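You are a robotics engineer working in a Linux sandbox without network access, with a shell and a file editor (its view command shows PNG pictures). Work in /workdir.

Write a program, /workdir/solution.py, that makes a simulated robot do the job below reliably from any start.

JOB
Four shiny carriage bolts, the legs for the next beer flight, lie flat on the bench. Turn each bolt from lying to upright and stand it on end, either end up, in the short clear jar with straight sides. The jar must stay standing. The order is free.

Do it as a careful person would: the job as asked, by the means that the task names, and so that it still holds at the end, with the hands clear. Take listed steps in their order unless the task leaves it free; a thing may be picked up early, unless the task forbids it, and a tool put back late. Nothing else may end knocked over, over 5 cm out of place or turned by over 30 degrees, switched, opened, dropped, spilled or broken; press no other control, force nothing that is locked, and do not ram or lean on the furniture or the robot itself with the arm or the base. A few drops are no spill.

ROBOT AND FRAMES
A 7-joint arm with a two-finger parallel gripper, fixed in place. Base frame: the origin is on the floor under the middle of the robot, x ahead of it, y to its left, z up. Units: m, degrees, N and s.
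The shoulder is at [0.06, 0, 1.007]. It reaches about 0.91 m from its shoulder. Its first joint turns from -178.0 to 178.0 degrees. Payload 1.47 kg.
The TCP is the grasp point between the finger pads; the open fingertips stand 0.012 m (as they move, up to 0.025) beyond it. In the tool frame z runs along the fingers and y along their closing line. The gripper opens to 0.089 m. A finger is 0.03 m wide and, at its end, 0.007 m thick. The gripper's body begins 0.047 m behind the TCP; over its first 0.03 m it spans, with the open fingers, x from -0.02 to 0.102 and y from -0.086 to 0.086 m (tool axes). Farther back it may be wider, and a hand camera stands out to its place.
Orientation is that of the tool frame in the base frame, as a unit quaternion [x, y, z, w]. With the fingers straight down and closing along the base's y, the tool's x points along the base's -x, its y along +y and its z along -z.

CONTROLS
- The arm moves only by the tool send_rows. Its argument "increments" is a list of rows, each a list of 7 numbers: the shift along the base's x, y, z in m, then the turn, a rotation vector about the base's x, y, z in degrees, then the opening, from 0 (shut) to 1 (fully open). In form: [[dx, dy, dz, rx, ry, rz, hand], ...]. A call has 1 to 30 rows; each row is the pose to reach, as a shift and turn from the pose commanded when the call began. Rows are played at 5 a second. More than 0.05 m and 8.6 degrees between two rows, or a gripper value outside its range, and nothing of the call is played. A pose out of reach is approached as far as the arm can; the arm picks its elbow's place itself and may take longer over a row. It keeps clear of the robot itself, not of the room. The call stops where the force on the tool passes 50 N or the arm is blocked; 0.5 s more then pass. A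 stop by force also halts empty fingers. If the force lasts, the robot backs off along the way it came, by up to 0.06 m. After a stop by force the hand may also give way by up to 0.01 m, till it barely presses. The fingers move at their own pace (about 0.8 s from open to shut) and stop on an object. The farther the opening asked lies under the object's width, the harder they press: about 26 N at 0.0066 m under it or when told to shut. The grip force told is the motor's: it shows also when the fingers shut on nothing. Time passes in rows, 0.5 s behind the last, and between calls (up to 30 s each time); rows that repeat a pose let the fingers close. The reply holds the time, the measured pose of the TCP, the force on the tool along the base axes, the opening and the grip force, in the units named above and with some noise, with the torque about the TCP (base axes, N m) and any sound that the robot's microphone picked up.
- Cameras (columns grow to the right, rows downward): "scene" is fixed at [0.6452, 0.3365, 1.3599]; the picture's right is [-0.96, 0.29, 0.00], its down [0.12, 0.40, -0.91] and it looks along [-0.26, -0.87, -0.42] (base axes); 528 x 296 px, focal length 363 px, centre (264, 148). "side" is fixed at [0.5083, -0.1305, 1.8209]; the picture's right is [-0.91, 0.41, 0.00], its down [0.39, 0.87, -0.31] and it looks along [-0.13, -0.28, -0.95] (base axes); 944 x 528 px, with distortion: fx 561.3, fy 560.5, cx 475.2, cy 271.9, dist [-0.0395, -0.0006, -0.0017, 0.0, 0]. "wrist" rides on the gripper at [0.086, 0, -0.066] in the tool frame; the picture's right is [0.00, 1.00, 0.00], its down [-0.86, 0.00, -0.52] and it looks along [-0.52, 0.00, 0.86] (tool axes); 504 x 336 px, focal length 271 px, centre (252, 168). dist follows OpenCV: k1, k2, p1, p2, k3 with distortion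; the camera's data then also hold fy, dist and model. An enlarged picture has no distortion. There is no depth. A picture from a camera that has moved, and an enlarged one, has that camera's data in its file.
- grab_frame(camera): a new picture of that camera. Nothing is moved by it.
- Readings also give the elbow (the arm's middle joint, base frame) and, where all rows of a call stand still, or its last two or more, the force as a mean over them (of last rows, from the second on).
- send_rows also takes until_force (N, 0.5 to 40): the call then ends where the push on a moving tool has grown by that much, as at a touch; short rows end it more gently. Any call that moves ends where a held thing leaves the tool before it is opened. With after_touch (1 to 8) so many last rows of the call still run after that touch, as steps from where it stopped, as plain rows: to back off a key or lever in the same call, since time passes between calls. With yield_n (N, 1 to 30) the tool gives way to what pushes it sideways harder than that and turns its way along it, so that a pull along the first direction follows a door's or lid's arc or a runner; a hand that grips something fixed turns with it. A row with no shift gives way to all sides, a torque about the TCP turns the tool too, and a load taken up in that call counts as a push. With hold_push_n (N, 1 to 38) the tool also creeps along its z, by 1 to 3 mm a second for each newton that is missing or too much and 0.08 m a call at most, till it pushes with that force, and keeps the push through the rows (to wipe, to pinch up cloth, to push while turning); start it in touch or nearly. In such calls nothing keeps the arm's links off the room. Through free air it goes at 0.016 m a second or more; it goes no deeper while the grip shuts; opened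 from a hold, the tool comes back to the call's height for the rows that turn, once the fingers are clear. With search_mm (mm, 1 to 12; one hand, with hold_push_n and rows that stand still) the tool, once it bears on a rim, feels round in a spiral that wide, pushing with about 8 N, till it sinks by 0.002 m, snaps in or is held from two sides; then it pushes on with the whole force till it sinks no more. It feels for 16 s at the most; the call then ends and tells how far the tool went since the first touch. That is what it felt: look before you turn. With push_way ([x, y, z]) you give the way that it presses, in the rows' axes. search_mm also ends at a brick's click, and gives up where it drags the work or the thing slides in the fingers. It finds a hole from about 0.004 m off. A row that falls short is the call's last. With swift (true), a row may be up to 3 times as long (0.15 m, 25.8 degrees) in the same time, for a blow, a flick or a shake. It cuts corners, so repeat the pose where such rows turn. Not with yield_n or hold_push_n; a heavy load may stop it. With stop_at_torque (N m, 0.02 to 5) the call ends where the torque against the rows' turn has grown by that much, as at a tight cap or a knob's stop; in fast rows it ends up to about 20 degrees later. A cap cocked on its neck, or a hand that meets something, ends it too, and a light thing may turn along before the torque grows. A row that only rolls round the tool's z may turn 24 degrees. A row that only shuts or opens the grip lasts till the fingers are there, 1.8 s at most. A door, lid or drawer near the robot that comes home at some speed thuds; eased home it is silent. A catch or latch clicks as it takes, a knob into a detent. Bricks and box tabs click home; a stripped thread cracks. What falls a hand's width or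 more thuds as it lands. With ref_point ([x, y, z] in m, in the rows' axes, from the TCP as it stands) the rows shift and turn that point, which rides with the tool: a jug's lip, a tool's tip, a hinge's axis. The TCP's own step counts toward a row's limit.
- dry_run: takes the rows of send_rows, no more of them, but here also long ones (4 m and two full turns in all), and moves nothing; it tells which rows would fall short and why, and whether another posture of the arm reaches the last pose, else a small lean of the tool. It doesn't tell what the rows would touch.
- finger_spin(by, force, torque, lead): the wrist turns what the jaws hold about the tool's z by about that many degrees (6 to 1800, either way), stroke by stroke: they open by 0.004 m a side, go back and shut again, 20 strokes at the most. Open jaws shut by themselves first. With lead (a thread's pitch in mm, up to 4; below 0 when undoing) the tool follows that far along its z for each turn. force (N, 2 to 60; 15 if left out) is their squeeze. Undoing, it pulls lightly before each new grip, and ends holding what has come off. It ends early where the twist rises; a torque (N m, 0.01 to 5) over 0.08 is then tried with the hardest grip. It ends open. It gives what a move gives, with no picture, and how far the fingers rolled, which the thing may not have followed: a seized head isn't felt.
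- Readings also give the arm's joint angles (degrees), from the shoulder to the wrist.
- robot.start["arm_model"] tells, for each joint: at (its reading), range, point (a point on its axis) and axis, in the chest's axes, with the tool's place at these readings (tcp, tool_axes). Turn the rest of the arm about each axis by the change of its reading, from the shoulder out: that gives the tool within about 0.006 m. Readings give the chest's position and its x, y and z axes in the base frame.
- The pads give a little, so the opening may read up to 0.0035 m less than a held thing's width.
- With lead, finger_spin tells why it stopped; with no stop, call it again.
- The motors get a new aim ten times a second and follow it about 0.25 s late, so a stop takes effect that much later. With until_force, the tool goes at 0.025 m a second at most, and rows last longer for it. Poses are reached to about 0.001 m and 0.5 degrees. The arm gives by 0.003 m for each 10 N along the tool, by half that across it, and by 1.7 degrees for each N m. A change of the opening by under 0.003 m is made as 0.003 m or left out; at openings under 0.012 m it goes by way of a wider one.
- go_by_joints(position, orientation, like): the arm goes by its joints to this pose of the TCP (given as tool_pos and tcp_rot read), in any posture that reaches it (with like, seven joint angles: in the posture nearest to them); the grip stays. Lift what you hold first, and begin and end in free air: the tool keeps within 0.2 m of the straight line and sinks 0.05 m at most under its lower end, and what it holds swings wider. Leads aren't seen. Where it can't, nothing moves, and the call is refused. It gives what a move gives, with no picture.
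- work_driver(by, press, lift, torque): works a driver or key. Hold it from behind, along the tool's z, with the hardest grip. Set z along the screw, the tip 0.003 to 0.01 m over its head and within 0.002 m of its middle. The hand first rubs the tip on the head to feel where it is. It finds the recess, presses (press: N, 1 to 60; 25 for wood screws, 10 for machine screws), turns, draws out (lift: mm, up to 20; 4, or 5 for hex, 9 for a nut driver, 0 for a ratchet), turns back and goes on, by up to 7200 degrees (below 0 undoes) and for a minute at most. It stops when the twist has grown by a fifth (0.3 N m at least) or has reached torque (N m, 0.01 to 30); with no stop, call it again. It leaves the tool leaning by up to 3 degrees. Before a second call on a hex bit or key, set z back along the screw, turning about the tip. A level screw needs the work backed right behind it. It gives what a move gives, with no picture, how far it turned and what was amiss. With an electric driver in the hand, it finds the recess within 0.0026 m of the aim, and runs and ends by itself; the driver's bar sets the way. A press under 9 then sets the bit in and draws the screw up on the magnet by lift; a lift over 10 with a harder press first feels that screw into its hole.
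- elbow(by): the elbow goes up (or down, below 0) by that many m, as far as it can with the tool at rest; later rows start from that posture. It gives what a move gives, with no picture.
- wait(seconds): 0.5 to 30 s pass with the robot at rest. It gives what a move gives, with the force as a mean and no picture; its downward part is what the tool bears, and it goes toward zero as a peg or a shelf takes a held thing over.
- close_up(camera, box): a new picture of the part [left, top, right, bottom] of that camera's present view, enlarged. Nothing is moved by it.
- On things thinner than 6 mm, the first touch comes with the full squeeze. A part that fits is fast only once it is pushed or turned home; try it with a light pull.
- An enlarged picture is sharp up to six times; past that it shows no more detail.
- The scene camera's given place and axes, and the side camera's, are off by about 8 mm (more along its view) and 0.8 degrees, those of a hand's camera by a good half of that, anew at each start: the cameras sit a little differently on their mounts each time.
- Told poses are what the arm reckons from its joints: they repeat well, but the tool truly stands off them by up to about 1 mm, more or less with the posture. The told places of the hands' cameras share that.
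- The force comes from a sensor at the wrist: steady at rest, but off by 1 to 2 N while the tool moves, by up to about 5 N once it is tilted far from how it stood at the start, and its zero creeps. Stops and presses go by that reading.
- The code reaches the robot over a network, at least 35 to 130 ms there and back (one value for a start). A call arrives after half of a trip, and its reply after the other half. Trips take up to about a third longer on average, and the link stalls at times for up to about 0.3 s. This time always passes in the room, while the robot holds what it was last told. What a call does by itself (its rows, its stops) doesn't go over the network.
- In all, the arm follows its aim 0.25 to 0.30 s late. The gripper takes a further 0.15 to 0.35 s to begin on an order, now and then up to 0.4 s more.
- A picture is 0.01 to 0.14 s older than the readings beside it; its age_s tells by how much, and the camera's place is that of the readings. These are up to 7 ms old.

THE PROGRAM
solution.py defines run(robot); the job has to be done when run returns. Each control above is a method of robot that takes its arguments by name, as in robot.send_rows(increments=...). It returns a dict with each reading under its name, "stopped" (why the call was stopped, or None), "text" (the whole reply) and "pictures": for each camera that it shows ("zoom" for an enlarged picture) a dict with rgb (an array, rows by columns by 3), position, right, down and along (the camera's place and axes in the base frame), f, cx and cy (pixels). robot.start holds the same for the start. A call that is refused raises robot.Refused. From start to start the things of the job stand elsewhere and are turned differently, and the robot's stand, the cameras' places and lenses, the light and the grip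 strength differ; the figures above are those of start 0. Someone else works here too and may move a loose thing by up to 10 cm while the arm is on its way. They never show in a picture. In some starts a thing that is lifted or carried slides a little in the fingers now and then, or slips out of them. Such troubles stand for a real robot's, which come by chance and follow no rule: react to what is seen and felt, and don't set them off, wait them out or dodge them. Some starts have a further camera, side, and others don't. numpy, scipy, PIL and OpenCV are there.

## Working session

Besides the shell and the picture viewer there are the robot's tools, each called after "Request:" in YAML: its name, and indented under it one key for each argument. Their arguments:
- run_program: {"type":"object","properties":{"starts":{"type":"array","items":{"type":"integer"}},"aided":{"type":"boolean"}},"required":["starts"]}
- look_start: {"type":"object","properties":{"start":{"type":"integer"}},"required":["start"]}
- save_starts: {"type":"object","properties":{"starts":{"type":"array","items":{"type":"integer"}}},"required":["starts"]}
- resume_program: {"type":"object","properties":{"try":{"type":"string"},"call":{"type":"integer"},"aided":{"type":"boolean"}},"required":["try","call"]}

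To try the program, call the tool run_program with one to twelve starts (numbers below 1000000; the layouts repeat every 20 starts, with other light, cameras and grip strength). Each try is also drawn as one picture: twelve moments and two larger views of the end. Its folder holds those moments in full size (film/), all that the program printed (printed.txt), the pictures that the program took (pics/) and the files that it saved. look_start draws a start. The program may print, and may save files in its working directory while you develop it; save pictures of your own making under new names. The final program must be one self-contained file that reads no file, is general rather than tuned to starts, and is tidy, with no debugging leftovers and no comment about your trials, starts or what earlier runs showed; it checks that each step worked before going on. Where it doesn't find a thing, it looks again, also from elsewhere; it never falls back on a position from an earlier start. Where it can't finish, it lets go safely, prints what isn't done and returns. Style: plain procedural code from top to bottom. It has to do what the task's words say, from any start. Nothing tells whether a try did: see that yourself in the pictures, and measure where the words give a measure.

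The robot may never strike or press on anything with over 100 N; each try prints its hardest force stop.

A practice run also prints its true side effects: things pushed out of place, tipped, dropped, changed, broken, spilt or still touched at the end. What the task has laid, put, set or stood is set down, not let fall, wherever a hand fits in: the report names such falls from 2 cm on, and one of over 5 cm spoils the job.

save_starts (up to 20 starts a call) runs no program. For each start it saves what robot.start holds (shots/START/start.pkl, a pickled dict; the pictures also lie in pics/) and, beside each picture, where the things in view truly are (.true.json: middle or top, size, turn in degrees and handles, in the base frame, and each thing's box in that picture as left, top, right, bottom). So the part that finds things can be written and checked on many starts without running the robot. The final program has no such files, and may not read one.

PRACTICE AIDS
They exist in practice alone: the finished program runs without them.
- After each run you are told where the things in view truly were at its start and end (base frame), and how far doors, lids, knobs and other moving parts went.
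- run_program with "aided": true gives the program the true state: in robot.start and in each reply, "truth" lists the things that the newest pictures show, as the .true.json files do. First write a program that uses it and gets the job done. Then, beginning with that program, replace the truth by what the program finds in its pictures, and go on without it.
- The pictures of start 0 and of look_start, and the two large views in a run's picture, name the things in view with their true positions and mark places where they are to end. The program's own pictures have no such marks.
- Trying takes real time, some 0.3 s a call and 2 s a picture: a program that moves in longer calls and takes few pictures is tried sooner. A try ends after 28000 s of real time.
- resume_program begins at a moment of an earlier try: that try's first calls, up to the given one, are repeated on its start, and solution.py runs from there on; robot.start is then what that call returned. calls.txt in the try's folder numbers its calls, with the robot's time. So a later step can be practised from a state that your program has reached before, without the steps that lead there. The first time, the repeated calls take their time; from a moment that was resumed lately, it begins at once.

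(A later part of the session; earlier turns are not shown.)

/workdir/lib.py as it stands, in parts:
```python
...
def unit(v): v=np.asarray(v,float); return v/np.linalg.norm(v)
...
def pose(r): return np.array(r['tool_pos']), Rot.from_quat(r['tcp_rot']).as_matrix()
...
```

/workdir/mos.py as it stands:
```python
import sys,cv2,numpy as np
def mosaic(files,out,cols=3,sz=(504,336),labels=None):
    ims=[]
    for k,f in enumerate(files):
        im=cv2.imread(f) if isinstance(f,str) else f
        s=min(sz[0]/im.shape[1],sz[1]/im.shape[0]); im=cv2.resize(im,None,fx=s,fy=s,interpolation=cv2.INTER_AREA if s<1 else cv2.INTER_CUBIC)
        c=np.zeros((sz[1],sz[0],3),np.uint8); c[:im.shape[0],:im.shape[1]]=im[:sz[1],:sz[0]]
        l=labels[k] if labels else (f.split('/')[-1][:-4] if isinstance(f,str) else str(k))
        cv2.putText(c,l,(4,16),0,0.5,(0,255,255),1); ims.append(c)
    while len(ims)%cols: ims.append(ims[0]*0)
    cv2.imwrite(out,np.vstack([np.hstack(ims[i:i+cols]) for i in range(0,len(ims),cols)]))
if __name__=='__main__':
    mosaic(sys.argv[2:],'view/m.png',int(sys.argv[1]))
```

```bash
cd /workdir; sed -n '12,36p' runs/007_start0/log.txt | cut -c1-170; echo; sed -n '12,25p' runs/007_start4/log.txt | cut -c1-170; python3 - <<'EOF'
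import pickle
for s in (0,4):
    L=pickle.load(open(f'/workdir/runs/007_start{s}/log.pkl','rb')); k=0
    for e in L:
        if e['tag']=='grip': k+=1
        if k==2 and e['tag'] in('turned','hover','mid','down'): print(s,e['tag'],e['r']['tool_pos'],e['r']['joint angles'],e['r']['stopped'], [l for l in e['r']['text'].split('\n') if ':' not in l or 'short' in l])
EOF
```

```text
   down 46.3 d [-0.  1.  0.] tilt 6 exp 7 0.0216 25.8
-- t 56.7 jar [ 0.564 -0.433  0.902] [([0.564, -0.429, 0.916], -6.0, 30), ([0.588, -0.334, 0.868], -135.0, 87), ([0.404, -0.517, 0.868], -135.0, 87), ([0.32, -0.602, 0.86
pick touch 0.0281 gap 0.0216 h [-0.0079  0.      0.0177] [-55.1, 13.8, -3.2, 119.0, 9.9, 30.2, -21.0]
   grip 69.3 d [ 1. -0. -0.] tilt 87 exp 86 0.0216 25.8
   lift 71.0 d [ 1. -0.  0.] tilt 87 exp 87 0.0216 26.3
   up 73.0 d [ 1. -0.  0.] tilt 86 exp 86 0.0216 25.5
   over 75.9 d [1. 0. 1.] tilt 86 exp 86 0.0216 25.7
   turned 79.3 d [ 0. -0.  1.] tilt 70 exp 71 0.0216 25.5
   [-30.3, 45.3, 2.0, 26.7, -12.5, 104.7, -7.9]
   hover 80.4 d [0. 0. 1.] tilt 70 exp 71 0.0216 26.0
   mid 81.9 d [1. 0. 1.] tilt 70 exp 70 0.0216 26.0
   tip [0.0731 0.0424 0.1163]
   down 102.8 d [-0.  1.  2.] tilt 51 exp 53 0.0216 25.8
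-- t 110.0 jar [ 0.564 -0.433  0.902] [([0.564, -0.429, 0.916], -6.0, 30), ([0.588, -0.334, 0.868], -135.0, 87), ([0.51, -0.37, 0.868], -95.0, 87), ([0.32, -0.602, 0.868]
pick touch 0.0280 gap 0.0216 h [-0.0086  0.      0.0161] [-41.3, 24.5, -32.0, 107.1, 32.5, 39.3, -47.3]
   grip 123.2 d [ 0.  0. -0.] tilt 87 exp 86 0.0216 25.3
   lift 124.9 d [1. 0. 0.] tilt 87 exp 86 0.0216 25.8
   up 126.9 d [0. 0. 0.] tilt 87 exp 86 0.0216 26.1
   over 130.3 d [ 0.  0. -0.] tilt 86 exp 86 0.0216 25.6
   turned 137.6 d [-1.  0. -0.] tilt 7 exp 6 0.0216 25.8
   [-1.7, -13.9, -21.4, 130.4, -94.4, 44.7, -64.3]
   hover 139.3 d [-0.  1.  1.] tilt 7 exp 6 0.0216 26.0
   mid 143.8 d [0. 0. 0.] tilt 7 exp 6 0.0216 25.7
   tip [-0.0094 -0.002   0.0138]
   down 147.8 d [-0.  1.  0.] tilt 7 exp 7 0.0216 26.5

   down 44.3 d [-0.  1. -0.] tilt 7 exp 6 0.0216 28.2
-- t 54.0 jar [ 0.489 -0.431  0.902] [([0.486, -0.448, 0.922], -14.0, 8), ([0.553, -0.298, 0.868], -135.0, 87), ([0.369, -0.482, 0.868], -135.0, 87), ([0.284, -0.567, 0.8
pick touch 0.0277 gap 0.0216 h [-0.0078  0.      0.0171] [-33.8, 6.4, 4.9, 129.1, -11.5, 27.4, 25.9]
   grip 65.5 d [ 0. -1. -0.] tilt 86 exp 86 0.0216 28.2
   lift 66.9 d [ 0. -1. -0.] tilt 86 exp 86 0.0216 27.9
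   up 68.7 d [ 0. -0. -0.] tilt 86 exp 86 0.0216 28.0
   over 70.4 d [-0. -1. -1.] tilt 86 exp 86 0.0216 27.9
   turned 74.0 d [ 1. -0. -0.] tilt 57 exp 57 0.0216 28.1
   [-28.4, 48.5, -2.9, 20.7, -17.2, 117.6, -21.2]
   hover 75.0 d [ 0. -1. -1.] tilt 56 exp 57 0.0216 27.8
   mid 76.1 d [ 0. -1.  0.] tilt 56 exp 56 0.0216 28.2
   tip [0.0149 0.0009 0.003 ]
   down 90.0 d [  3.  -1. -12.] tilt 14 exp 4 0.0216 27.9
-- t 96.1 jar [ 0.476 -0.434  0.902] [([0.477, -0.43, 0.916], -7.0, 30), ([0.501, -0.466, 0.868], -66.0, 87), ([0.369, -0.482, 0.868], -135.0, 87), ([0.284, -0.567, 0.868
0 turned [0.5874, -0.3585, 1.1176] [-30.3, 45.3, 2.0, 26.7, -12.5, 104.7, -7.9] None ['out of reach, approached as far as the arm can: row 4 (row 4: the arm is stretched; short by 0.004 m and 3.0 degrees)']
0 hover [0.5886, -0.3586, 1.1168] [-30.1, 47.1, 1.6, 23.6, -12.3, 106.0, -8.2] None ['out of reach, approached as far as the arm can: row 1 (row 1: the arm is stretched; short by 0.005 m and 6.0 degrees)']
0 mid [0.5873, -0.3583, 1.1154] [-30.2, 46.8, 1.7, 24.2, -12.5, 106.0, -8.7] None ['out of reach, approached as far as the arm can: row 1 (row 1: the arm is stretched; short by 0.004 m and 4.0 degrees)']
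0 down [0.5658, -0.3644, 1.0571] [-21.2, 52.2, -20.4, 27.2, -7.0, 109.2, -32.0] None ['out of reach, approached as far as the arm can: row 2 (row 2: the arm is stretched; short by 0.006 m and 3.0 degrees)']
4 turned [0.533, -0.3586, 1.1155] [-28.4, 48.5, -2.9, 20.7, -17.2, 117.6, -21.2] None ['out of reach, approached as far as the arm can: row 7 (row 7: the arm is stretched; short by 0.004 m and 5.0 degrees)']
4 hover [0.5324, -0.3584, 1.1146] [-28.1, 48.7, -3.0, 20.7, -17.7, 117.7, -22.0] None ['out of reach, approached as far as the arm can: row 1 (row 1: the arm is stretched; short by 0.006 m and 6.0 degrees)']
4 mid [0.5319, -0.3576, 1.1125] [-27.9, 50.4, -3.2, 18.0, -18.2, 119.1, -23.1] None ['out of reach, approached as far as the arm can: row 1 (row 1: the arm is stretched; short by 0.004 m and 3.0 degrees)']
4 down [0.5223, -0.4241, 0.9721] [-0.2, 66.5, -53.7, 52.1, -17.4, 94.0, -81.3] stopped in row 29: the force on the tool changed by as much as was asked; the commanded pose now lies on the row's line, as far along as the tool got []
```

```bash
cd /workdir; for s in 5 8 9; do grep tip runs/007_start$s/log.txt | tr '\n' ' '; echo; done; sed -n '3,13p' runs/007_start8/log.txt | cut -c1-100; python3 - <<'EOF'
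import pickle,sys; sys.path.insert(0,'/workdir')
from mos import mosaic
L=pickle.load(open('/workdir/runs/007_start0/log.pkl','rb'))
for e in L[:16]:
    if e['tag'] in('down','released','jar'): print(e['tag'],e['r']['tool_pos'],e['r']['joint angles'],[(t['centre'],t['tilt']) for t in e['truth'] if t['centre'][2]>0.91],[l[:60] for l in e['r']['text'].split('\n') if 'short' in l])
L=pickle.load(open('/workdir/runs/007_start8/log.pkl','rb'))
ims=[];lab=[]
for e in L[:16]:
    if e['tag'] in('survey','high','near','mid') and e['tag'] not in lab: ims.append(e['P']['rgb'][:,:,::-1].copy()); lab.append(e['tag'])
    if 'fingers' in e: ims.append(e['fingers']['rgb'][:,:,::-1].copy()); lab.append('fingers')
    if e['tag'] in('bolt','grip','up','over','jarheld','turned','hover'): ims.append(e['zoom']['rgb'][:,:,::-1].copy()); lab.append(e['tag'])
mosaic(ims,'/workdir/view/m.png',4,labels=lab)
EOF
```

```text
   tip [-0.0077 -0.0079  0.0853]    tip [ 0.0057 -0.0095  0.0053]    tip [-0.0085  0.0046  0.0064]    tip [0.0068 0.0072 0.0057] 
   tip [-0.0071 -0.0083  0.0852] 
   tip [-0.0002 -0.0106  0.085 ]    tip [ 0.0096 -0.0029  0.0053]    tip [-0.0092 -0.0018  0.0054]    tip [0.0006 0.0096 0.0051] 
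   grip 21.2 d [ 1. -0. -0.] tilt 87 exp 86 0.0217 28.0
   lift 22.6 d [1. 0. 0.] tilt 87 exp 86 0.0217 28.3
   up 24.4 d [ 1.  0. -0.] tilt 87 exp 86 0.0217 28.4
   over 27.0 d [-3. -1.  7.] tilt 78 exp 87 0.0217 28.4
   turned 33.0 d [-3.  0.  7.] tilt 2 exp 7 0.0217 28.1
   [-26.3, 1.8, 12.2, 106.8, -52.9, 104.6, -59.1]
   hover 34.6 d [-4.  0.  8.] tilt 2 exp 6 0.0217 27.5
   mid 37.9 d [-3. -0.  7.] tilt 2 exp 6 0.0217 28.0
   tip [-0.0071 -0.0083  0.0852]
   down 39.1 d [-3. -0.  7.] tilt 2 exp 6 0.0217 27.8
-- t 48.5 jar [ 0.305 -0.361  0.902] [([0.224, -0.452, 0.868], -43.0, 87), ([0.518, -0.334, 0.868], 
down [0.564, -0.4367, 0.9762] [-26.9, 29.7, 1.8, 92.3, -72.7, 64.0, -65.5] [([0.563, -0.45, 0.922], 6)] []
released [0.5689, -0.4103, 1.0002] [-24.7, 26.9, 2.9, 92.8, -70.9, 67.5, -66.9] [([0.564, -0.429, 0.916], 30)] []
```

View /workdir/view/m.png

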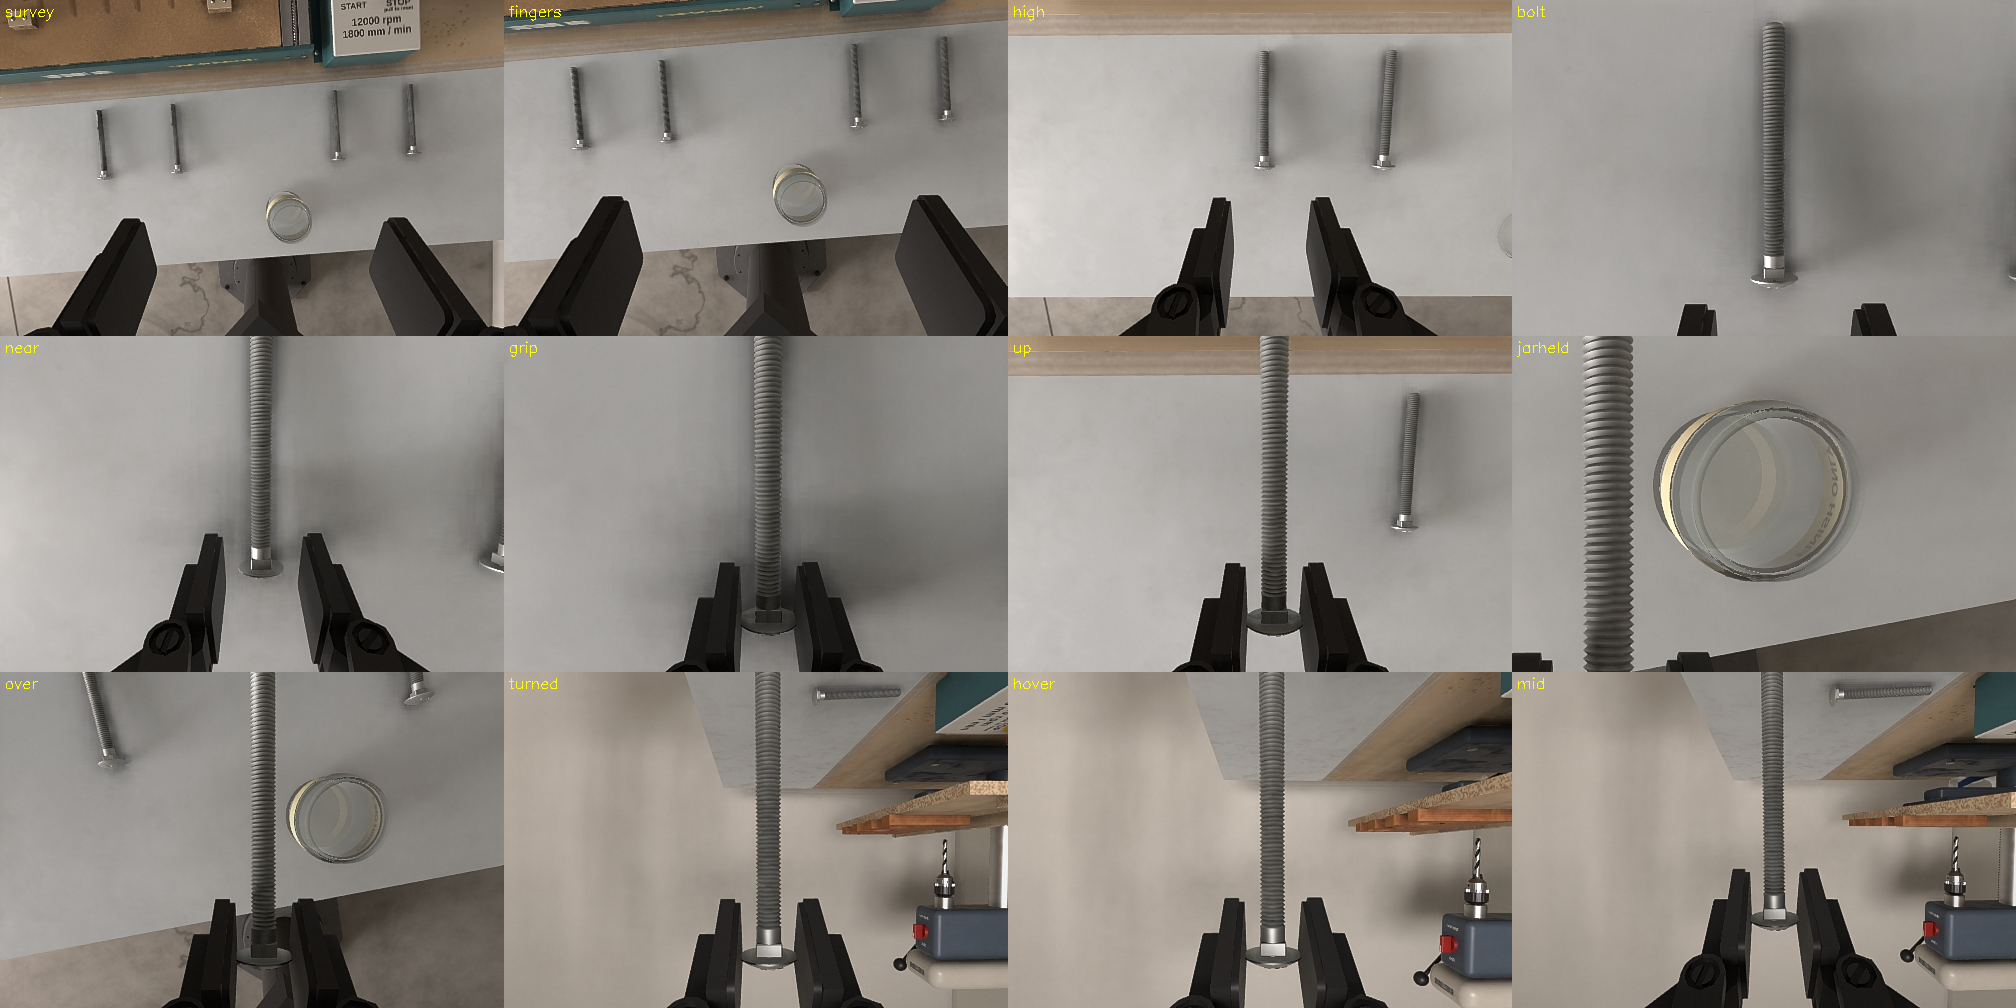

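```bash
cd /workdir
python3 - <<'EOF'
import sys; sys.path.insert(0,'/workdir')
from lib import *; import cv2,glob
from mos import mosaic
A=[]
for f in sorted(glob.glob('/workdir/runs/00[67]*/log.pkl')):
    for e in pickle.load(open(f,'rb')):
        p,R=pose(e['r']); P=e['P']; A.append(np.r_[R.T@(P['position']-p),R.T@P['along'],R.T@P['right']])
print(np.mean(A,0).round(5),np.std(A,0).round(5))
ims=[]
for s in (8,1,10):
    e=pickle.load(open(f'/workdir/runs/007_start{s}/log.pkl','rb'))[0]
    im=e['fingers']['rgb'][:,:,::-1]; im=(255*(im/255.)**0.6).astype('u1')
    ims.append(cv2.resize(im[170:320,20:190],None,fx=3,fy=3,interpolation=cv2.INTER_CUBIC))
cv2.imwrite('/workdir/view/m.png',np.hstack(ims))
for i in range(20):
    s=pickle.load(open(f'/workdir/shots/{i}/start.pkl','rb')); P=s['pictures']['scene']
    az,r=np.meshgrid(np.arange(-180,180,3.),[0.4,0.5,0.6,0.7]); X=np.stack([0.06+r*np.cos(np.radians(az)),r*np.sin(np.radians(az)),0*r+0.86],-1)-P['position']
    d=X@P['along']; ok=(d>0)&(abs(P['f']*(X@P['right'])/d)<P['cx'])&(abs(P['f']*(X@P['down'])/d)<P['cy'])
    w=ok/d**3; z=(w*np.exp(1j*np.radians(az))).sum(); print(int(np.degrees(np.angle(z))),end=' ')
EOF
```

```text
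[ 8.6440e-02  6.0000e-05 -6.6150e-02 -5.1704e-01  2.6000e-04  8.5597e-01
  1.0000e-04  1.0000e+00 -2.5000e-04] [2.50e-04 3.20e-04 2.40e-04 8.80e-04 1.06e-03 5.40e-04 1.07e-03 4.00e-05
 1.02e-03]
-56 -31 -40 -48 -20 -15 -47 -46 -39 -49 -45 -33 -15 -40 -39 -23 -45 -25 -18 -12 
```

View /workdir/view/m.png

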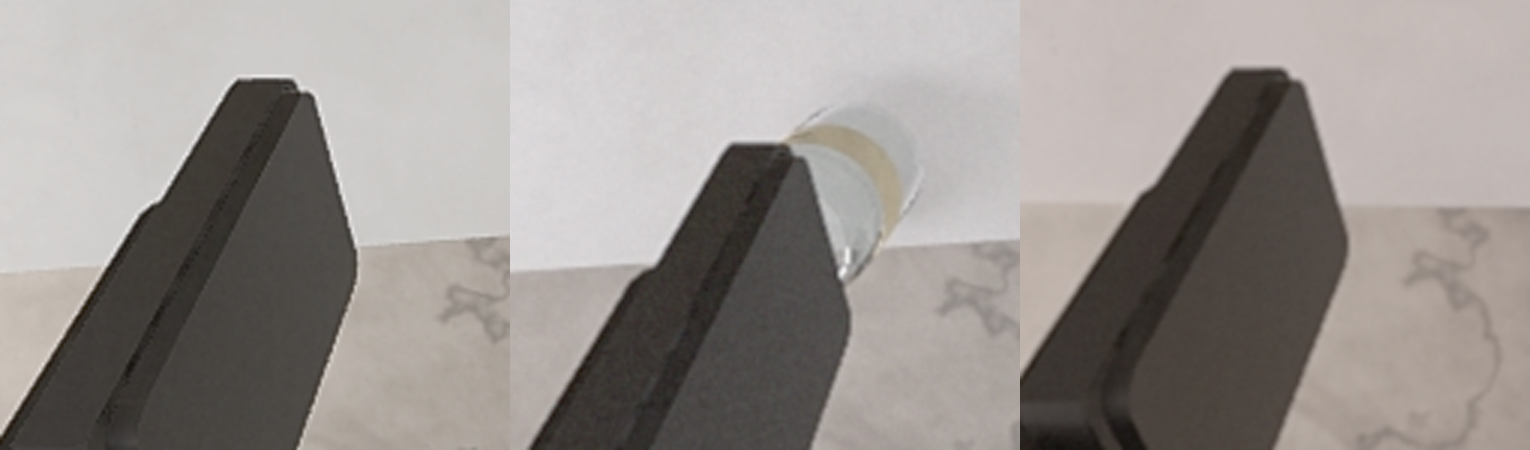

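```bash
cd /workdir; cat > ba.py <<'EOF'
from lib import *; import cv2,glob,itertools
from scipy.optimize import least_squares
def cam(P,c):
    R=np.column_stack([P['right'],P['down'],P['along']]); u,_,vt=np.linalg.svd(R); R=u@vt
    return P['position']+R@c[:3], R@Rot.from_rotvec(c[3:]).as_matrix()
def rays(P,c,uv):
    o,R=cam(P,c); d=np.c_[(uv[:,0]+.5-P['cx'])/P['f'],(uv[:,1]+.5-P['cy'])/P['f'],np.ones(len(uv))]@R.T
    return o,d/np.linalg.norm(d,axis=1)[:,None]
def calib(L):
    V=[e['P'] for e in L if e['tag'] in('survey','high','over','jar','turned','up')][:26]
    sift=cv2.SIFT_create(contrastThreshold=0.02); F=[]
    for P in V:
        g=cv2.cvtColor(P['rgb'],cv2.COLOR_RGB2GRAY); m=np.full(g.shape,255,'u1'); m[190:,:]=0; m[:,225:280]=0
        k,d=sift.detectAndCompute(g,m); F.append((np.array([x.pt for x in k])-0.25,d))
    M=[]; bf=cv2.BFMatcher()
    for i,j in itertools.combinations(range(len(V)),2):
        if F[i][1] is None or F[j][1] is None or min(len(F[i][1]),len(F[j][1]))<3 or np.linalg.norm(V[i]['position']-V[j]['position'])<0.05: continue
        m=[(a.queryIdx,a.trainIdx) for a,b in bf.knnMatch(F[i][1],F[j][1],k=2) if a.distance<0.7*b.distance]
        if len(m)>=5: m=np.array(m); M.append((i,j,F[i][0][m[:,0]],F[j][0][m[:,1]]))
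    def res(c):
        o=[]
        for i,j,a,b in M:
            o1,d1=rays(V[i],c,a); o2,d2=rays(V[j],c,b); t=unit(o2-o1)
            n1=np.cross(t,d1); n2=np.cross(t,d2)
            o.append(271*np.sum(n1*d2,1)/np.sqrt(np.sum(n1**2,1)+np.sum(n2**2,1)))
        return np.concatenate(o+[c/np.r_[[0.005]*3,[0.008]*3]])
    c=np.zeros(6)
    for fs in (3,0.7): c=least_squares(res,c,loss='cauchy',f_scale=fs,x_scale=0.001).x
    r=res(c); return c,(abs(r)<1).sum(),np.median(abs(r))
if __name__=='__main__':
    out={}
    for f in sorted(glob.glob('runs/00[67]*/log.pkl')):
        c,n,m=calib(pickle.load(open(f,'rb'))); out[f]=c; print(f,(c[:3]*1000).round(1),np.degrees(c[3:]).round(2),n,m.round(2))
    pickle.dump(out,open('ba.pkl','wb'))
EOF
time python3 ba.py
```

```text
runs/006_start7/log.pkl [ 2.3 -0.9 -4.2] [ 0.05 -0.23 -0.44] 216 26.49
runs/007_start0/log.pkl [-4.   0.4 -0.6] [-0.02 -0.51 -0.11] 442 5.58
runs/007_start1/log.pkl [  4.2 -13.   -4.5] [ 0.21 -0.49 -0.53] 373 12.28
runs/007_start10/log.pkl [  1.3   9.1 -37.3] [ 0.96 -0.24 -0.33] 212 21.87
runs/007_start2/log.pkl [-12.5 -25.6 -20.4] [-0.53  1.43  0.77] 155 14.65
runs/007_start3/log.pkl [ -27.7  251.3 -486.7] [22.29  3.58  1.89] 64 21.33
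runs/007_start4/log.pkl [ -1.6   3.8 -13.1] [ 0.79  0.03 -0.39] 584 7.6
runs/007_start5/log.pkl [  5.2  24.  -75.6] [ 0.99 -0.86 -0.28] 172 23.54
runs/007_start6/log.pkl [ -5.3 -40.3 -25.1] [-0.23  0.69  0.12] 175 23.12
runs/007_start8/log.pkl [-5.7  1.1 -0.6] [-1.12 -0.05  0.03] 37 5.11
runs/007_start9/log.pkl [  2.7 -26.8 -16.5] [ 0.09 -0.66  0.15] 325 2.51
real	0m41.867s
user	0m43.588s
sys	0m1.655s
```

```bash
cd /workdir && ls -la && cat lib.py
```

```text
total 80
drwxr-xr-x  8 agent agent 4096 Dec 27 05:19 .
drwxr-xr-x 22 root  root  4096 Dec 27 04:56 ..
drwxr-xr-x  2 agent agent 4096 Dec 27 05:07 __pycache__
-rw-r--r--  1 agent agent 7135 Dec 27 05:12 aided1.py
-rw-r--r--  1 agent agent  602 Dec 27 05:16 an1.py
-rw-r--r--  1 agent agent 1267 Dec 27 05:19 ba.pkl
-rw-r--r--  1 agent agent 1978 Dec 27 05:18 ba.py
-rw-r--r--  1 agent agent  869 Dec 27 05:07 h1.py
-rw-r--r--  1 agent agent 1074 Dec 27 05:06 k1.py
-rw-r--r--  1 agent agent 2890 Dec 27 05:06 lib.py
-rw-r--r--  1 agent agent  790 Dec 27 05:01 mos.py
drwxr-xr-x  2 agent agent 4096 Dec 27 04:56 pics
drwxr-xr-x 17 agent agent 4096 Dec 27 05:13 runs
drwxr-xr-x 22 agent agent 4096 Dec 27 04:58 shots
-rw-r--r--  1 agent agent 7135 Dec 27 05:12 solution.py
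drwxr-xr-x  3 agent agent 4096 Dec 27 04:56 start0
drwxr-xr-x  2 agent agent 4096 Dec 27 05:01 view
import numpy as np, pickle, time
from scipy.spatial.transform import Rotation as Rot, Slerp
UP=np.array([0,0,1.])
def unit(v): v=np.asarray(v,float); return v/np.linalg.norm(v)
def hdir(az): return np.array([np.cos(np.radians(az)),np.sin(np.radians(az)),0])
def pose(r): return np.array(r['tool_pos']), Rot.from_quat(r['tcp_rot']).as_matrix()
def frame(az, a):
    d=hdir(az)
    z=d*np.cos(np.radians(a))-UP*np.sin(np.radians(a)); x=d*np.sin(np.radians(a))+UP*np.cos(np.radians(a))
    return np.column_stack([x,np.cross(z,x),z])
def move(robot,r,p,R,g,step=0.04,astep=7,hold=1,quiet=False,**k):
    while True:
        p0,R0=pose(r); rv=Rot.from_matrix(R@R0.T).as_rotvec(degrees=True); d=np.array(p)-p0
        n=int(max(1,np.ceil(np.linalg.norm(d)/step),np.ceil(np.linalg.norm(rv)/astep)))
        rows=[[*(d*i/n),*(rv*i/n),g] for i in range(1,n+1)]
        r=robot.send_rows(increments=[[float(v) for v in w] for w in rows+rows[-1:]*hold][:30],**k)
        if n<=30 or r['stopped']: break
    if not quiet: print('t',r['t'],r['tool_pos'],'F',r['contact_force'],'T',r['torque'],'gap',r['finger_gap'],r['grip_force'],r['joint angles'],r['stopped'])
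    return r
def zoom_at(robot,c,pt,w):
    P=robot.start['pictures'][c]
    d=np.array(pt)-P['position']; z=d@P['along']; u=P['cx']+P['f']*(d@P['right'])/z; v=P['cy']+P['f']*(d@P['down'])/z; s=P['f']*w/z
    h,wd=P['rgb'].shape[:2]
    return robot.close_up(camera=c,box=[int(max(0,u-s*1.5)),int(max(0,v-s)),int(min(wd,u+s*1.5)),int(min(h,v+s))])
def show(q):
    for t in q.get('truth',[]):
        if 'size' in t: print('     ',t['name'][-4:],t['centre'],t['yaw'],t['tilt'])
def fk(model,q):
    R=np.eye(3); t=np.zeros(3); pts=[]; axs=[]
    for a,p,q0,qi in zip(model['axis'],model['point'],model['at'],q):
        a=unit(a); p=np.array(p)
        pts.append(R@p+t); axs.append(R@a)
        Ri=Rot.from_rotvec(a*np.radians(qi-q0)).as_matrix()
        t=t+R@(p-Ri@p); R=R@Ri
    return R@np.array(model['tcp'])+t, R@np.array(model['tool_axes']).T, np.array(pts), np.array(axs)
def ik(model,p,R,q,iters=60):
    q=np.array(q,float); sh=np.array([0,0,1.007])
    for _ in range(iters):
        t,Rt,pts,axs=fk(model,q)
        e=np.r_[p-sh-t,0.3*Rot.from_matrix(R@Rt.T).as_rotvec()]
        if np.linalg.norm(e)<1e-5: break
        J=np.vstack([np.cross(axs,t-pts).T,0.3*axs.T])
        dq=J.T@np.linalg.solve(J@J.T+1e-5*np.eye(6),e)
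        q+=np.degrees(dq*min(1,0.3/np.abs(dq).max()))
    return q,np.linalg.norm(e),np.linalg.svd(J)[1][-1] if _ else 0
def layouts():
    import json,glob
    L=[]
    for i in range(20):
        seen={}
        for f in glob.glob(f'/workdir/shots/{i}/pics/*.true.json'):
            for t in json.load(open(f))['things']: seen[(t['name'],tuple(t['centre']))]=1
        L.append((np.array([k[1] for k in seen if 'jar' in k[0]][0]),np.array(sorted(k[1] for k in seen if 'bolt' in k[0]))))
    return L
```

```bash
cd /workdir && cat aided1.py && cat mos.py && ls runs && ls runs/007_start0 && ls shots/0 shots/0/pics
```

```text
import sys; sys.path.insert(0,'/workdir')
from lib import *
Z=0.86; PITCH=72
LOG=[]
def box(x,y,z):
    g=[np.linspace(a,b,max(2,int((b-a)/8)+1)) for a,b in (x,y,z)]
    return np.array(np.meshgrid(*g)).reshape(3,-1).T/1000
HAND=np.vstack([box((-16,16),(-30,30),(-40,25)),box((-7,7),(-67,67),(-70,-30)),box((-27,27),(-50,50),(-85,-47)),box((-37,37),(-50,50),(-190,-85)),box((-57,-33),(-17,17),(-118,-79)),box((74,108),(-17,17),(-98,-65))])
def clear(p,R,jar):
    X=p+HAND@R.T
    return np.maximum(np.hypot(*(X[:,:2]-jar[:2]).T)-0.036,X[:,2]-Z-0.118).min()
def align(a,b): return Rot.align_vectors([b],[a])[0].as_matrix()
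def azim(v): return np.degrees(np.arctan2(v[1],v[0]))
def run(robot):
    global print
    import builtins; f=open('log.txt','w')
    print=lambda *a: builtins.print(*a,file=f,flush=True)
    try: go(robot)
    finally: pickle.dump(LOG,open('log.pkl','wb'))
def go(robot):
    S={'r':robot.start}; model=robot.start['arm_model']
    def mv(p,R,g,**k):
        S['r']=move(robot,S['r'],p,R,g,quiet=True,**k)
        r=S['r']
        if r['stopped'] and 'as was asked' not in r['stopped']: print('STOP',r['t'],r['stopped'])
        return r
    def snap(tag,pt=None,w=0.06,cam='wrist'):
        q=robot.grab_frame(camera=cam); P=q['pictures'][cam]; Zm=None
        if pt is not None:
            d=np.array(pt)-P['position']; z=d@P['along']; u=P['cx']+P['f']*(d@P['right'])/z; v=P['cy']+P['f']*(d@P['down'])/z; s=P['f']*w/z
            h,wd=P['rgb'].shape[:2]
            Zm=robot.close_up(camera=cam,box=[int(max(0,u-s*1.5)),int(max(0,v-s)),int(min(wd,u+s*1.5)),int(min(h,v+s))])['pictures']['zoom']
        th=[t for t in q['truth'] if 'size' in t]
        LOG.append(dict(tag=tag,P=P,zoom=Zm,truth=th,r={k:v for k,v in S['r'].items() if k not in('pictures','truth')}))
        return th
    def world():
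        th=[]
        for c in ('scene','side'):
            if c in robot.start['pictures']: th+=[t for t in robot.grab_frame(camera=c)['truth'] if 'size' in t]
        th=list({(t['name'],tuple(np.round(t['centre'],3))):t for t in th}.values())
        return np.array([t for t in th if 'jar' in t['name']][0]['centre']),[t for t in th if 'bolt' in t['name']]
    def posture(p,R):
        az=azim(p-[0.06,0,0]); q,e,_=ik(model,p,R,[az,5,0,100,0,60,((az-azim(R[:,0])+180)%360)-180])
        S['r']=robot.go_by_joints(position=list(p),orientation=list(Rot.from_matrix(R).as_quat()),like=list(q))
    def cam_at(c,R): return c-R@np.array([0.086,0,-0.066])
    jar,B=world(); first=(jar,[b['centre'] for b in B])
    mid=np.mean([b['centre'] for b in B],0)
    for k,da in enumerate((0,-20,20)):
        az=azim(mid-[0.06,0,0])+da; R=frame(az,65); p=cam_at(np.array([0.06,0,Z+0.45])+hdir(az)*0.55,R)
        if k==0: posture(p,R)
        mv(p,R,1); snap('survey')
        if k==0:
            S['r']=S['r']; LOG[-1]['fingers']=robot.close_up(camera='wrist',box=[40,190,464,336])['pictures']['zoom']
    good=[]; placed=0; phi0=azim(jar-[0.06,0,0])-np.interp(np.hypot(jar[0]-0.06,jar[1]),[0.36,0.6],[85,60])
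    for it in range(7):
        jar,B=world(); L=[b for b in B if b['tilt']>60 and b['centre'][2]>0.8]
        print('-- t',S['r']['t'],'jar',jar,[(b['centre'],b['yaw'],b['tilt']) for b in B])
        if not L or placed==4: break
        def grip(b):
            n=hdir(b['yaw']+90); R=frame(b['yaw']+90,PITCH); head=np.array(b['centre'])-n*0.0535; head[2]=Z+0.011
            return head-R@np.array([-0.008,0,0.0171]),R,head,n
        b=max(L,key=lambda b:min(clear(*grip(b)[:2],jar),0.05)); p,R,head,n=grip(b); c=clear(p,R,jar)
        if abs(b['yaw']+135)>30: print('odd yaw'); break
        mv([*S['r']['tool_pos'][:2],max(1.06,S['r']['tool_pos'][2])],pose(S['r'])[1],0.37)
        mv(p+UP*0.16,R,0.37); snap('high'); mv(p+UP*0.10,R,0.37)
        th=snap('bolt',b['centre'],0.075)
        if min(np.linalg.norm(np.array(t['centre'])-b['centre']) for t in th)>0.003: print('MOVED'); continue
        if c<0.008:
            print('relocate',c)
            Rv=frame(azim(n),90); pv=head+n*0.06; pv[2]=Z+0.0265
            mv(pv+UP*0.12,Rv,0.3); mv(pv+UP*0.012,Rv,0.3); r=mv(pv-UP*0.006,Rv,0.3,step=0.002,until_force=2.5); print('touch',r['tool_pos'][2]-Z)
            pv[2]=r['tool_pos'][2]+0.0015; mv(pv,Rv,0.3); r=mv(pv,Rv,0,hold=3); print('gap',r['finger_gap']); snap('shaft')
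            h2,n2=min(good,key=lambda g:np.linalg.norm(g[0]-head)); R2=frame(azim(n2),90); p2=h2+n2*0.06; p2[2]=pv[2]
            mv(pv+UP*0.02,Rv,0); mv(p2+UP*0.02,R2,0,step=0.025); r=mv(p2-UP*0.004,R2,0,step=0.002,until_force=2.5); print('set',r['tool_pos'][2]-Z)
            mv(r['tool_pos'],R2,0.3,hold=3); mv(p2+UP*0.12,R2,0.3); continue
        mv(p+UP*0.015,R,0.37,step=0.02); snap('near')
        r=mv(p-UP*0.008,R,0.37,step=0.002,until_force=2.5); tz=r['tool_pos'][2]
        p[2]=tz+0.0015; r=mv(p,R,0.37); r=mv(p,R,0,hold=3); p0,R0=pose(r)
        h=R0.T@(head-p0); h[1]=0; ax=R0.T@unit(n-UP*np.tan(np.radians(3.8))); ax[1]=0; ax=unit(ax)
        print('pick touch %.4f gap %.4f h'%(tz-Z,r['finger_gap']),h.round(4),r['joint angles'])
        good.append((head,n))
        def held(tag):
            p1,R1=pose(S['r']); m=p1+R1@(h+ax*0.0535); th=snap(tag,m,0.06)
            th=[t for t in th if 'bolt' in t['name']]
            if not th: print('  ',tag,'none'); return
            t=min(th,key=lambda t:np.linalg.norm(m-t['centre']))
            print('  ',tag,S['r']['t'],'d',(R1.T@(t['centre']-m)*1000).round(),'tilt',t['tilt'],'exp %.0f'%np.degrees(np.arccos(-(R1@ax)[2])),S['r']['finger_gap'],S['r']['grip_force'])
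        held('grip')
        mv(p+UP*0.03,R,0,step=0.015); held('lift')
        mv(p+UP*0.16,R,0); held('up')
        jar,B=world()
        azj=azim(jar-[0.06,0,0]); Rl=frame(azj,PITCH)
        mv(cam_at(np.array([*jar[:2],Z+0.29])+hdir(azj+90)*0.06+hdir(azj)*0.02,Rl),Rl,0); snap('jarheld',[*jar[:2],Z+0.084],0.055); held('over')
        spot,dphi=((0,0),(76,-30),(-76,30),(180,0))[placed]
        Rv=frame(phi0+dphi+180,PITCH+90); Rv=align(Rv@ax,-UP)@Rv; d=hdir(phi0+spot)
        up=unit(UP+d*np.tan(np.radians(6.5))); Rk=align(UP,up)@Rv
        def at(z): return np.array([jar[0],jar[1],Z+z])+d*0.010+up*0.110-Rk@h
        mv([*S['r']['tool_pos'][:2],Z+0.26],Rl,0)
        mv(at(0.14)-hdir(phi0+dphi)*0.1,Rk,0); held('turned'); print('  ',S['r']['joint angles'])
        mv(at(0.135),Rk,0); held('hover')
        j2,_=world()
        if np.linalg.norm(j2-jar)>0.002: print('JAR MOVED',j2-jar); jar=j2; mv(at(0.135),Rk,0)
        if S['r']['finger_gap']<0.01: print('LOST'); mv(S['r']['tool_pos'],Rk,0.37,hold=3); continue
        r=mv(at(0.06),Rk,0,step=0.005,until_force=2.5); held('mid')
        r=mv(at(-0.004),Rk,0,step=0.004,until_force=2.5); p1,R1=pose(r); print('   tip',(p1+R1@(h+ax*0.11)-[*jar[:2],Z]).round(4)); held('down')
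        mv(p1,R1,0.027/0.089,hold=3); mv(p1-R1[:,2]*0.03+UP*0.01,R1,0.027/0.089,step=0.01); snap('released'); mv(p1-R1[:,2]*0.05+UP*0.09,R1,0.37)
        mv(cam_at(np.array([*jar[:2],Z+0.30])+hdir(azj)*0.02,Rl),Rl,0.37); snap('jar',[*jar[:2],Z+0.084],0.055)
        placed+=1
    jar,B=world(); print('END jar',jar-first[0],[b['tilt'] for b in B])
import sys,cv2,numpy as np
def mosaic(files,out,cols=3,sz=(504,336),labels=None):
    ims=[]
    for k,f in enumerate(files):
        im=cv2.imread(f) if isinstance(f,str) else f
        s=min(sz[0]/im.shape[1],sz[1]/im.shape[0]); im=cv2.resize(im,None,fx=s,fy=s,interpolation=cv2.INTER_AREA if s<1 else cv2.INTER_CUBIC)
        c=np.zeros((sz[1],sz[0],3),np.uint8); c[:im.shape[0],:im.shape[1]]=im[:sz[1],:sz[0]]
        l=labels[k] if labels else (f.split('/')[-1][:-4] if isinstance(f,str) else str(k))
        cv2.putText(c,l,(4,16),0,0.5,(0,255,255),1); ims.append(c)
    while len(ims)%cols: ims.append(ims[0]*0)
    cv2.imwrite(out,np.vstack([np.hstack(ims[i:i+cols]) for i in range(0,len(ims),cols)]))
if __name__=='__main__':
    mosaic(sys.argv[2:],'view/m.png',int(sys.argv[1]))
002_start10
003_start10
004_start10
005_start4
006_start7
007_start0
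007_start1
007_start10
007_start2
007_start3
007_start4
007_start5
007_start6
007_start8
007_start9
calls.txt
film
film.png
log.pkl
log.txt
pics
printed.txt
solution.py
shots/0:
pics
start.pkl

shots/0/pics:
000_scene.json
000_scene.png
000_scene.true.json
000_side.json
000_side.png
000_side.true.json
000_wrist.json
000_wrist.png
000_wrist.true.json
```

View /workdir/start0/pics/000_side.png

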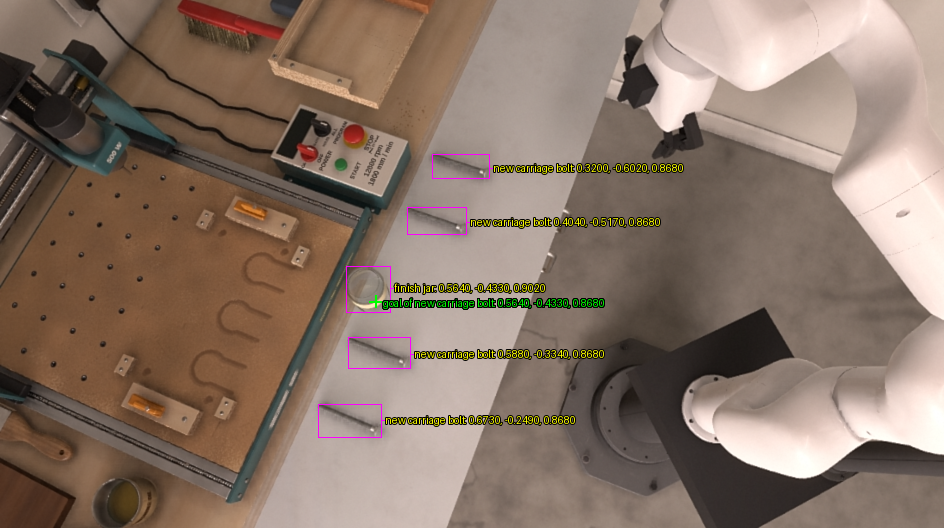

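```bash
cd /workdir && cat > v1.py <<'E'
import pickle,sys,cv2,numpy as np
from mos import mosaic
L=pickle.load(open(f'runs/{sys.argv[1]}/log.pkl','rb'))
print([ (i,e['tag']) for i,e in enumerate(L)])
idx=[int(a) for a in sys.argv[2].split(',')]
ims=[];lab=[]
for i in idx:
    e=L[abs(i)]; P=e['zoom'] if i<0 else e['P']
    ims.append(P['rgb'][:,:,::-1].copy()); lab.append(f"{i} {e['tag']}")
mosaic(ims,'view/m.png',3,labels=lab)
E
python3 v1.py 007_start1 0,1,2,3,4,-4,5,6,-6,9,-9,12
```

```text
[(0, 'survey'), (1, 'survey'), (2, 'survey'), (3, 'high'), (4, 'bolt'), (5, 'near'), (6, 'grip'), (7, 'lift'), (8, 'up'), (9, 'jarheld'), (10, 'over'), (11, 'turned'), (12, 'hover'), (13, 'mid'), (14, 'down'), (15, 'released'), (16, 'jar'), (17, 'high'), (18, 'bolt'), (19, 'near'), (20, 'grip'), (21, 'lift'), (22, 'up'), (23, 'jarheld'), (24, 'over'), (25, 'turned'), (26, 'hover'), (27, 'mid'), (28, 'down'), (29, 'released'), (30, 'jar'), (31, 'high'), (32, 'bolt'), (33, 'near'), (34, 'grip'), (35, 'lift'), (36, 'up'), (37, 'jarheld'), (38, 'over'), (39, 'turned'), (40, 'hover'), (41, 'mid'), (42, 'down'), (43, 'released'), (44, 'jar'), (45, 'high'), (46, 'bolt'), (47, 'near'), (48, 'grip'), (49, 'lift'), (50, 'up'), (51, 'jarheld'), (52, 'over'), (53, 'turned'), (54, 'hover'), (55, 'mid'), (56, 'down'), (57, 'released'), (58, 'jar')]
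```

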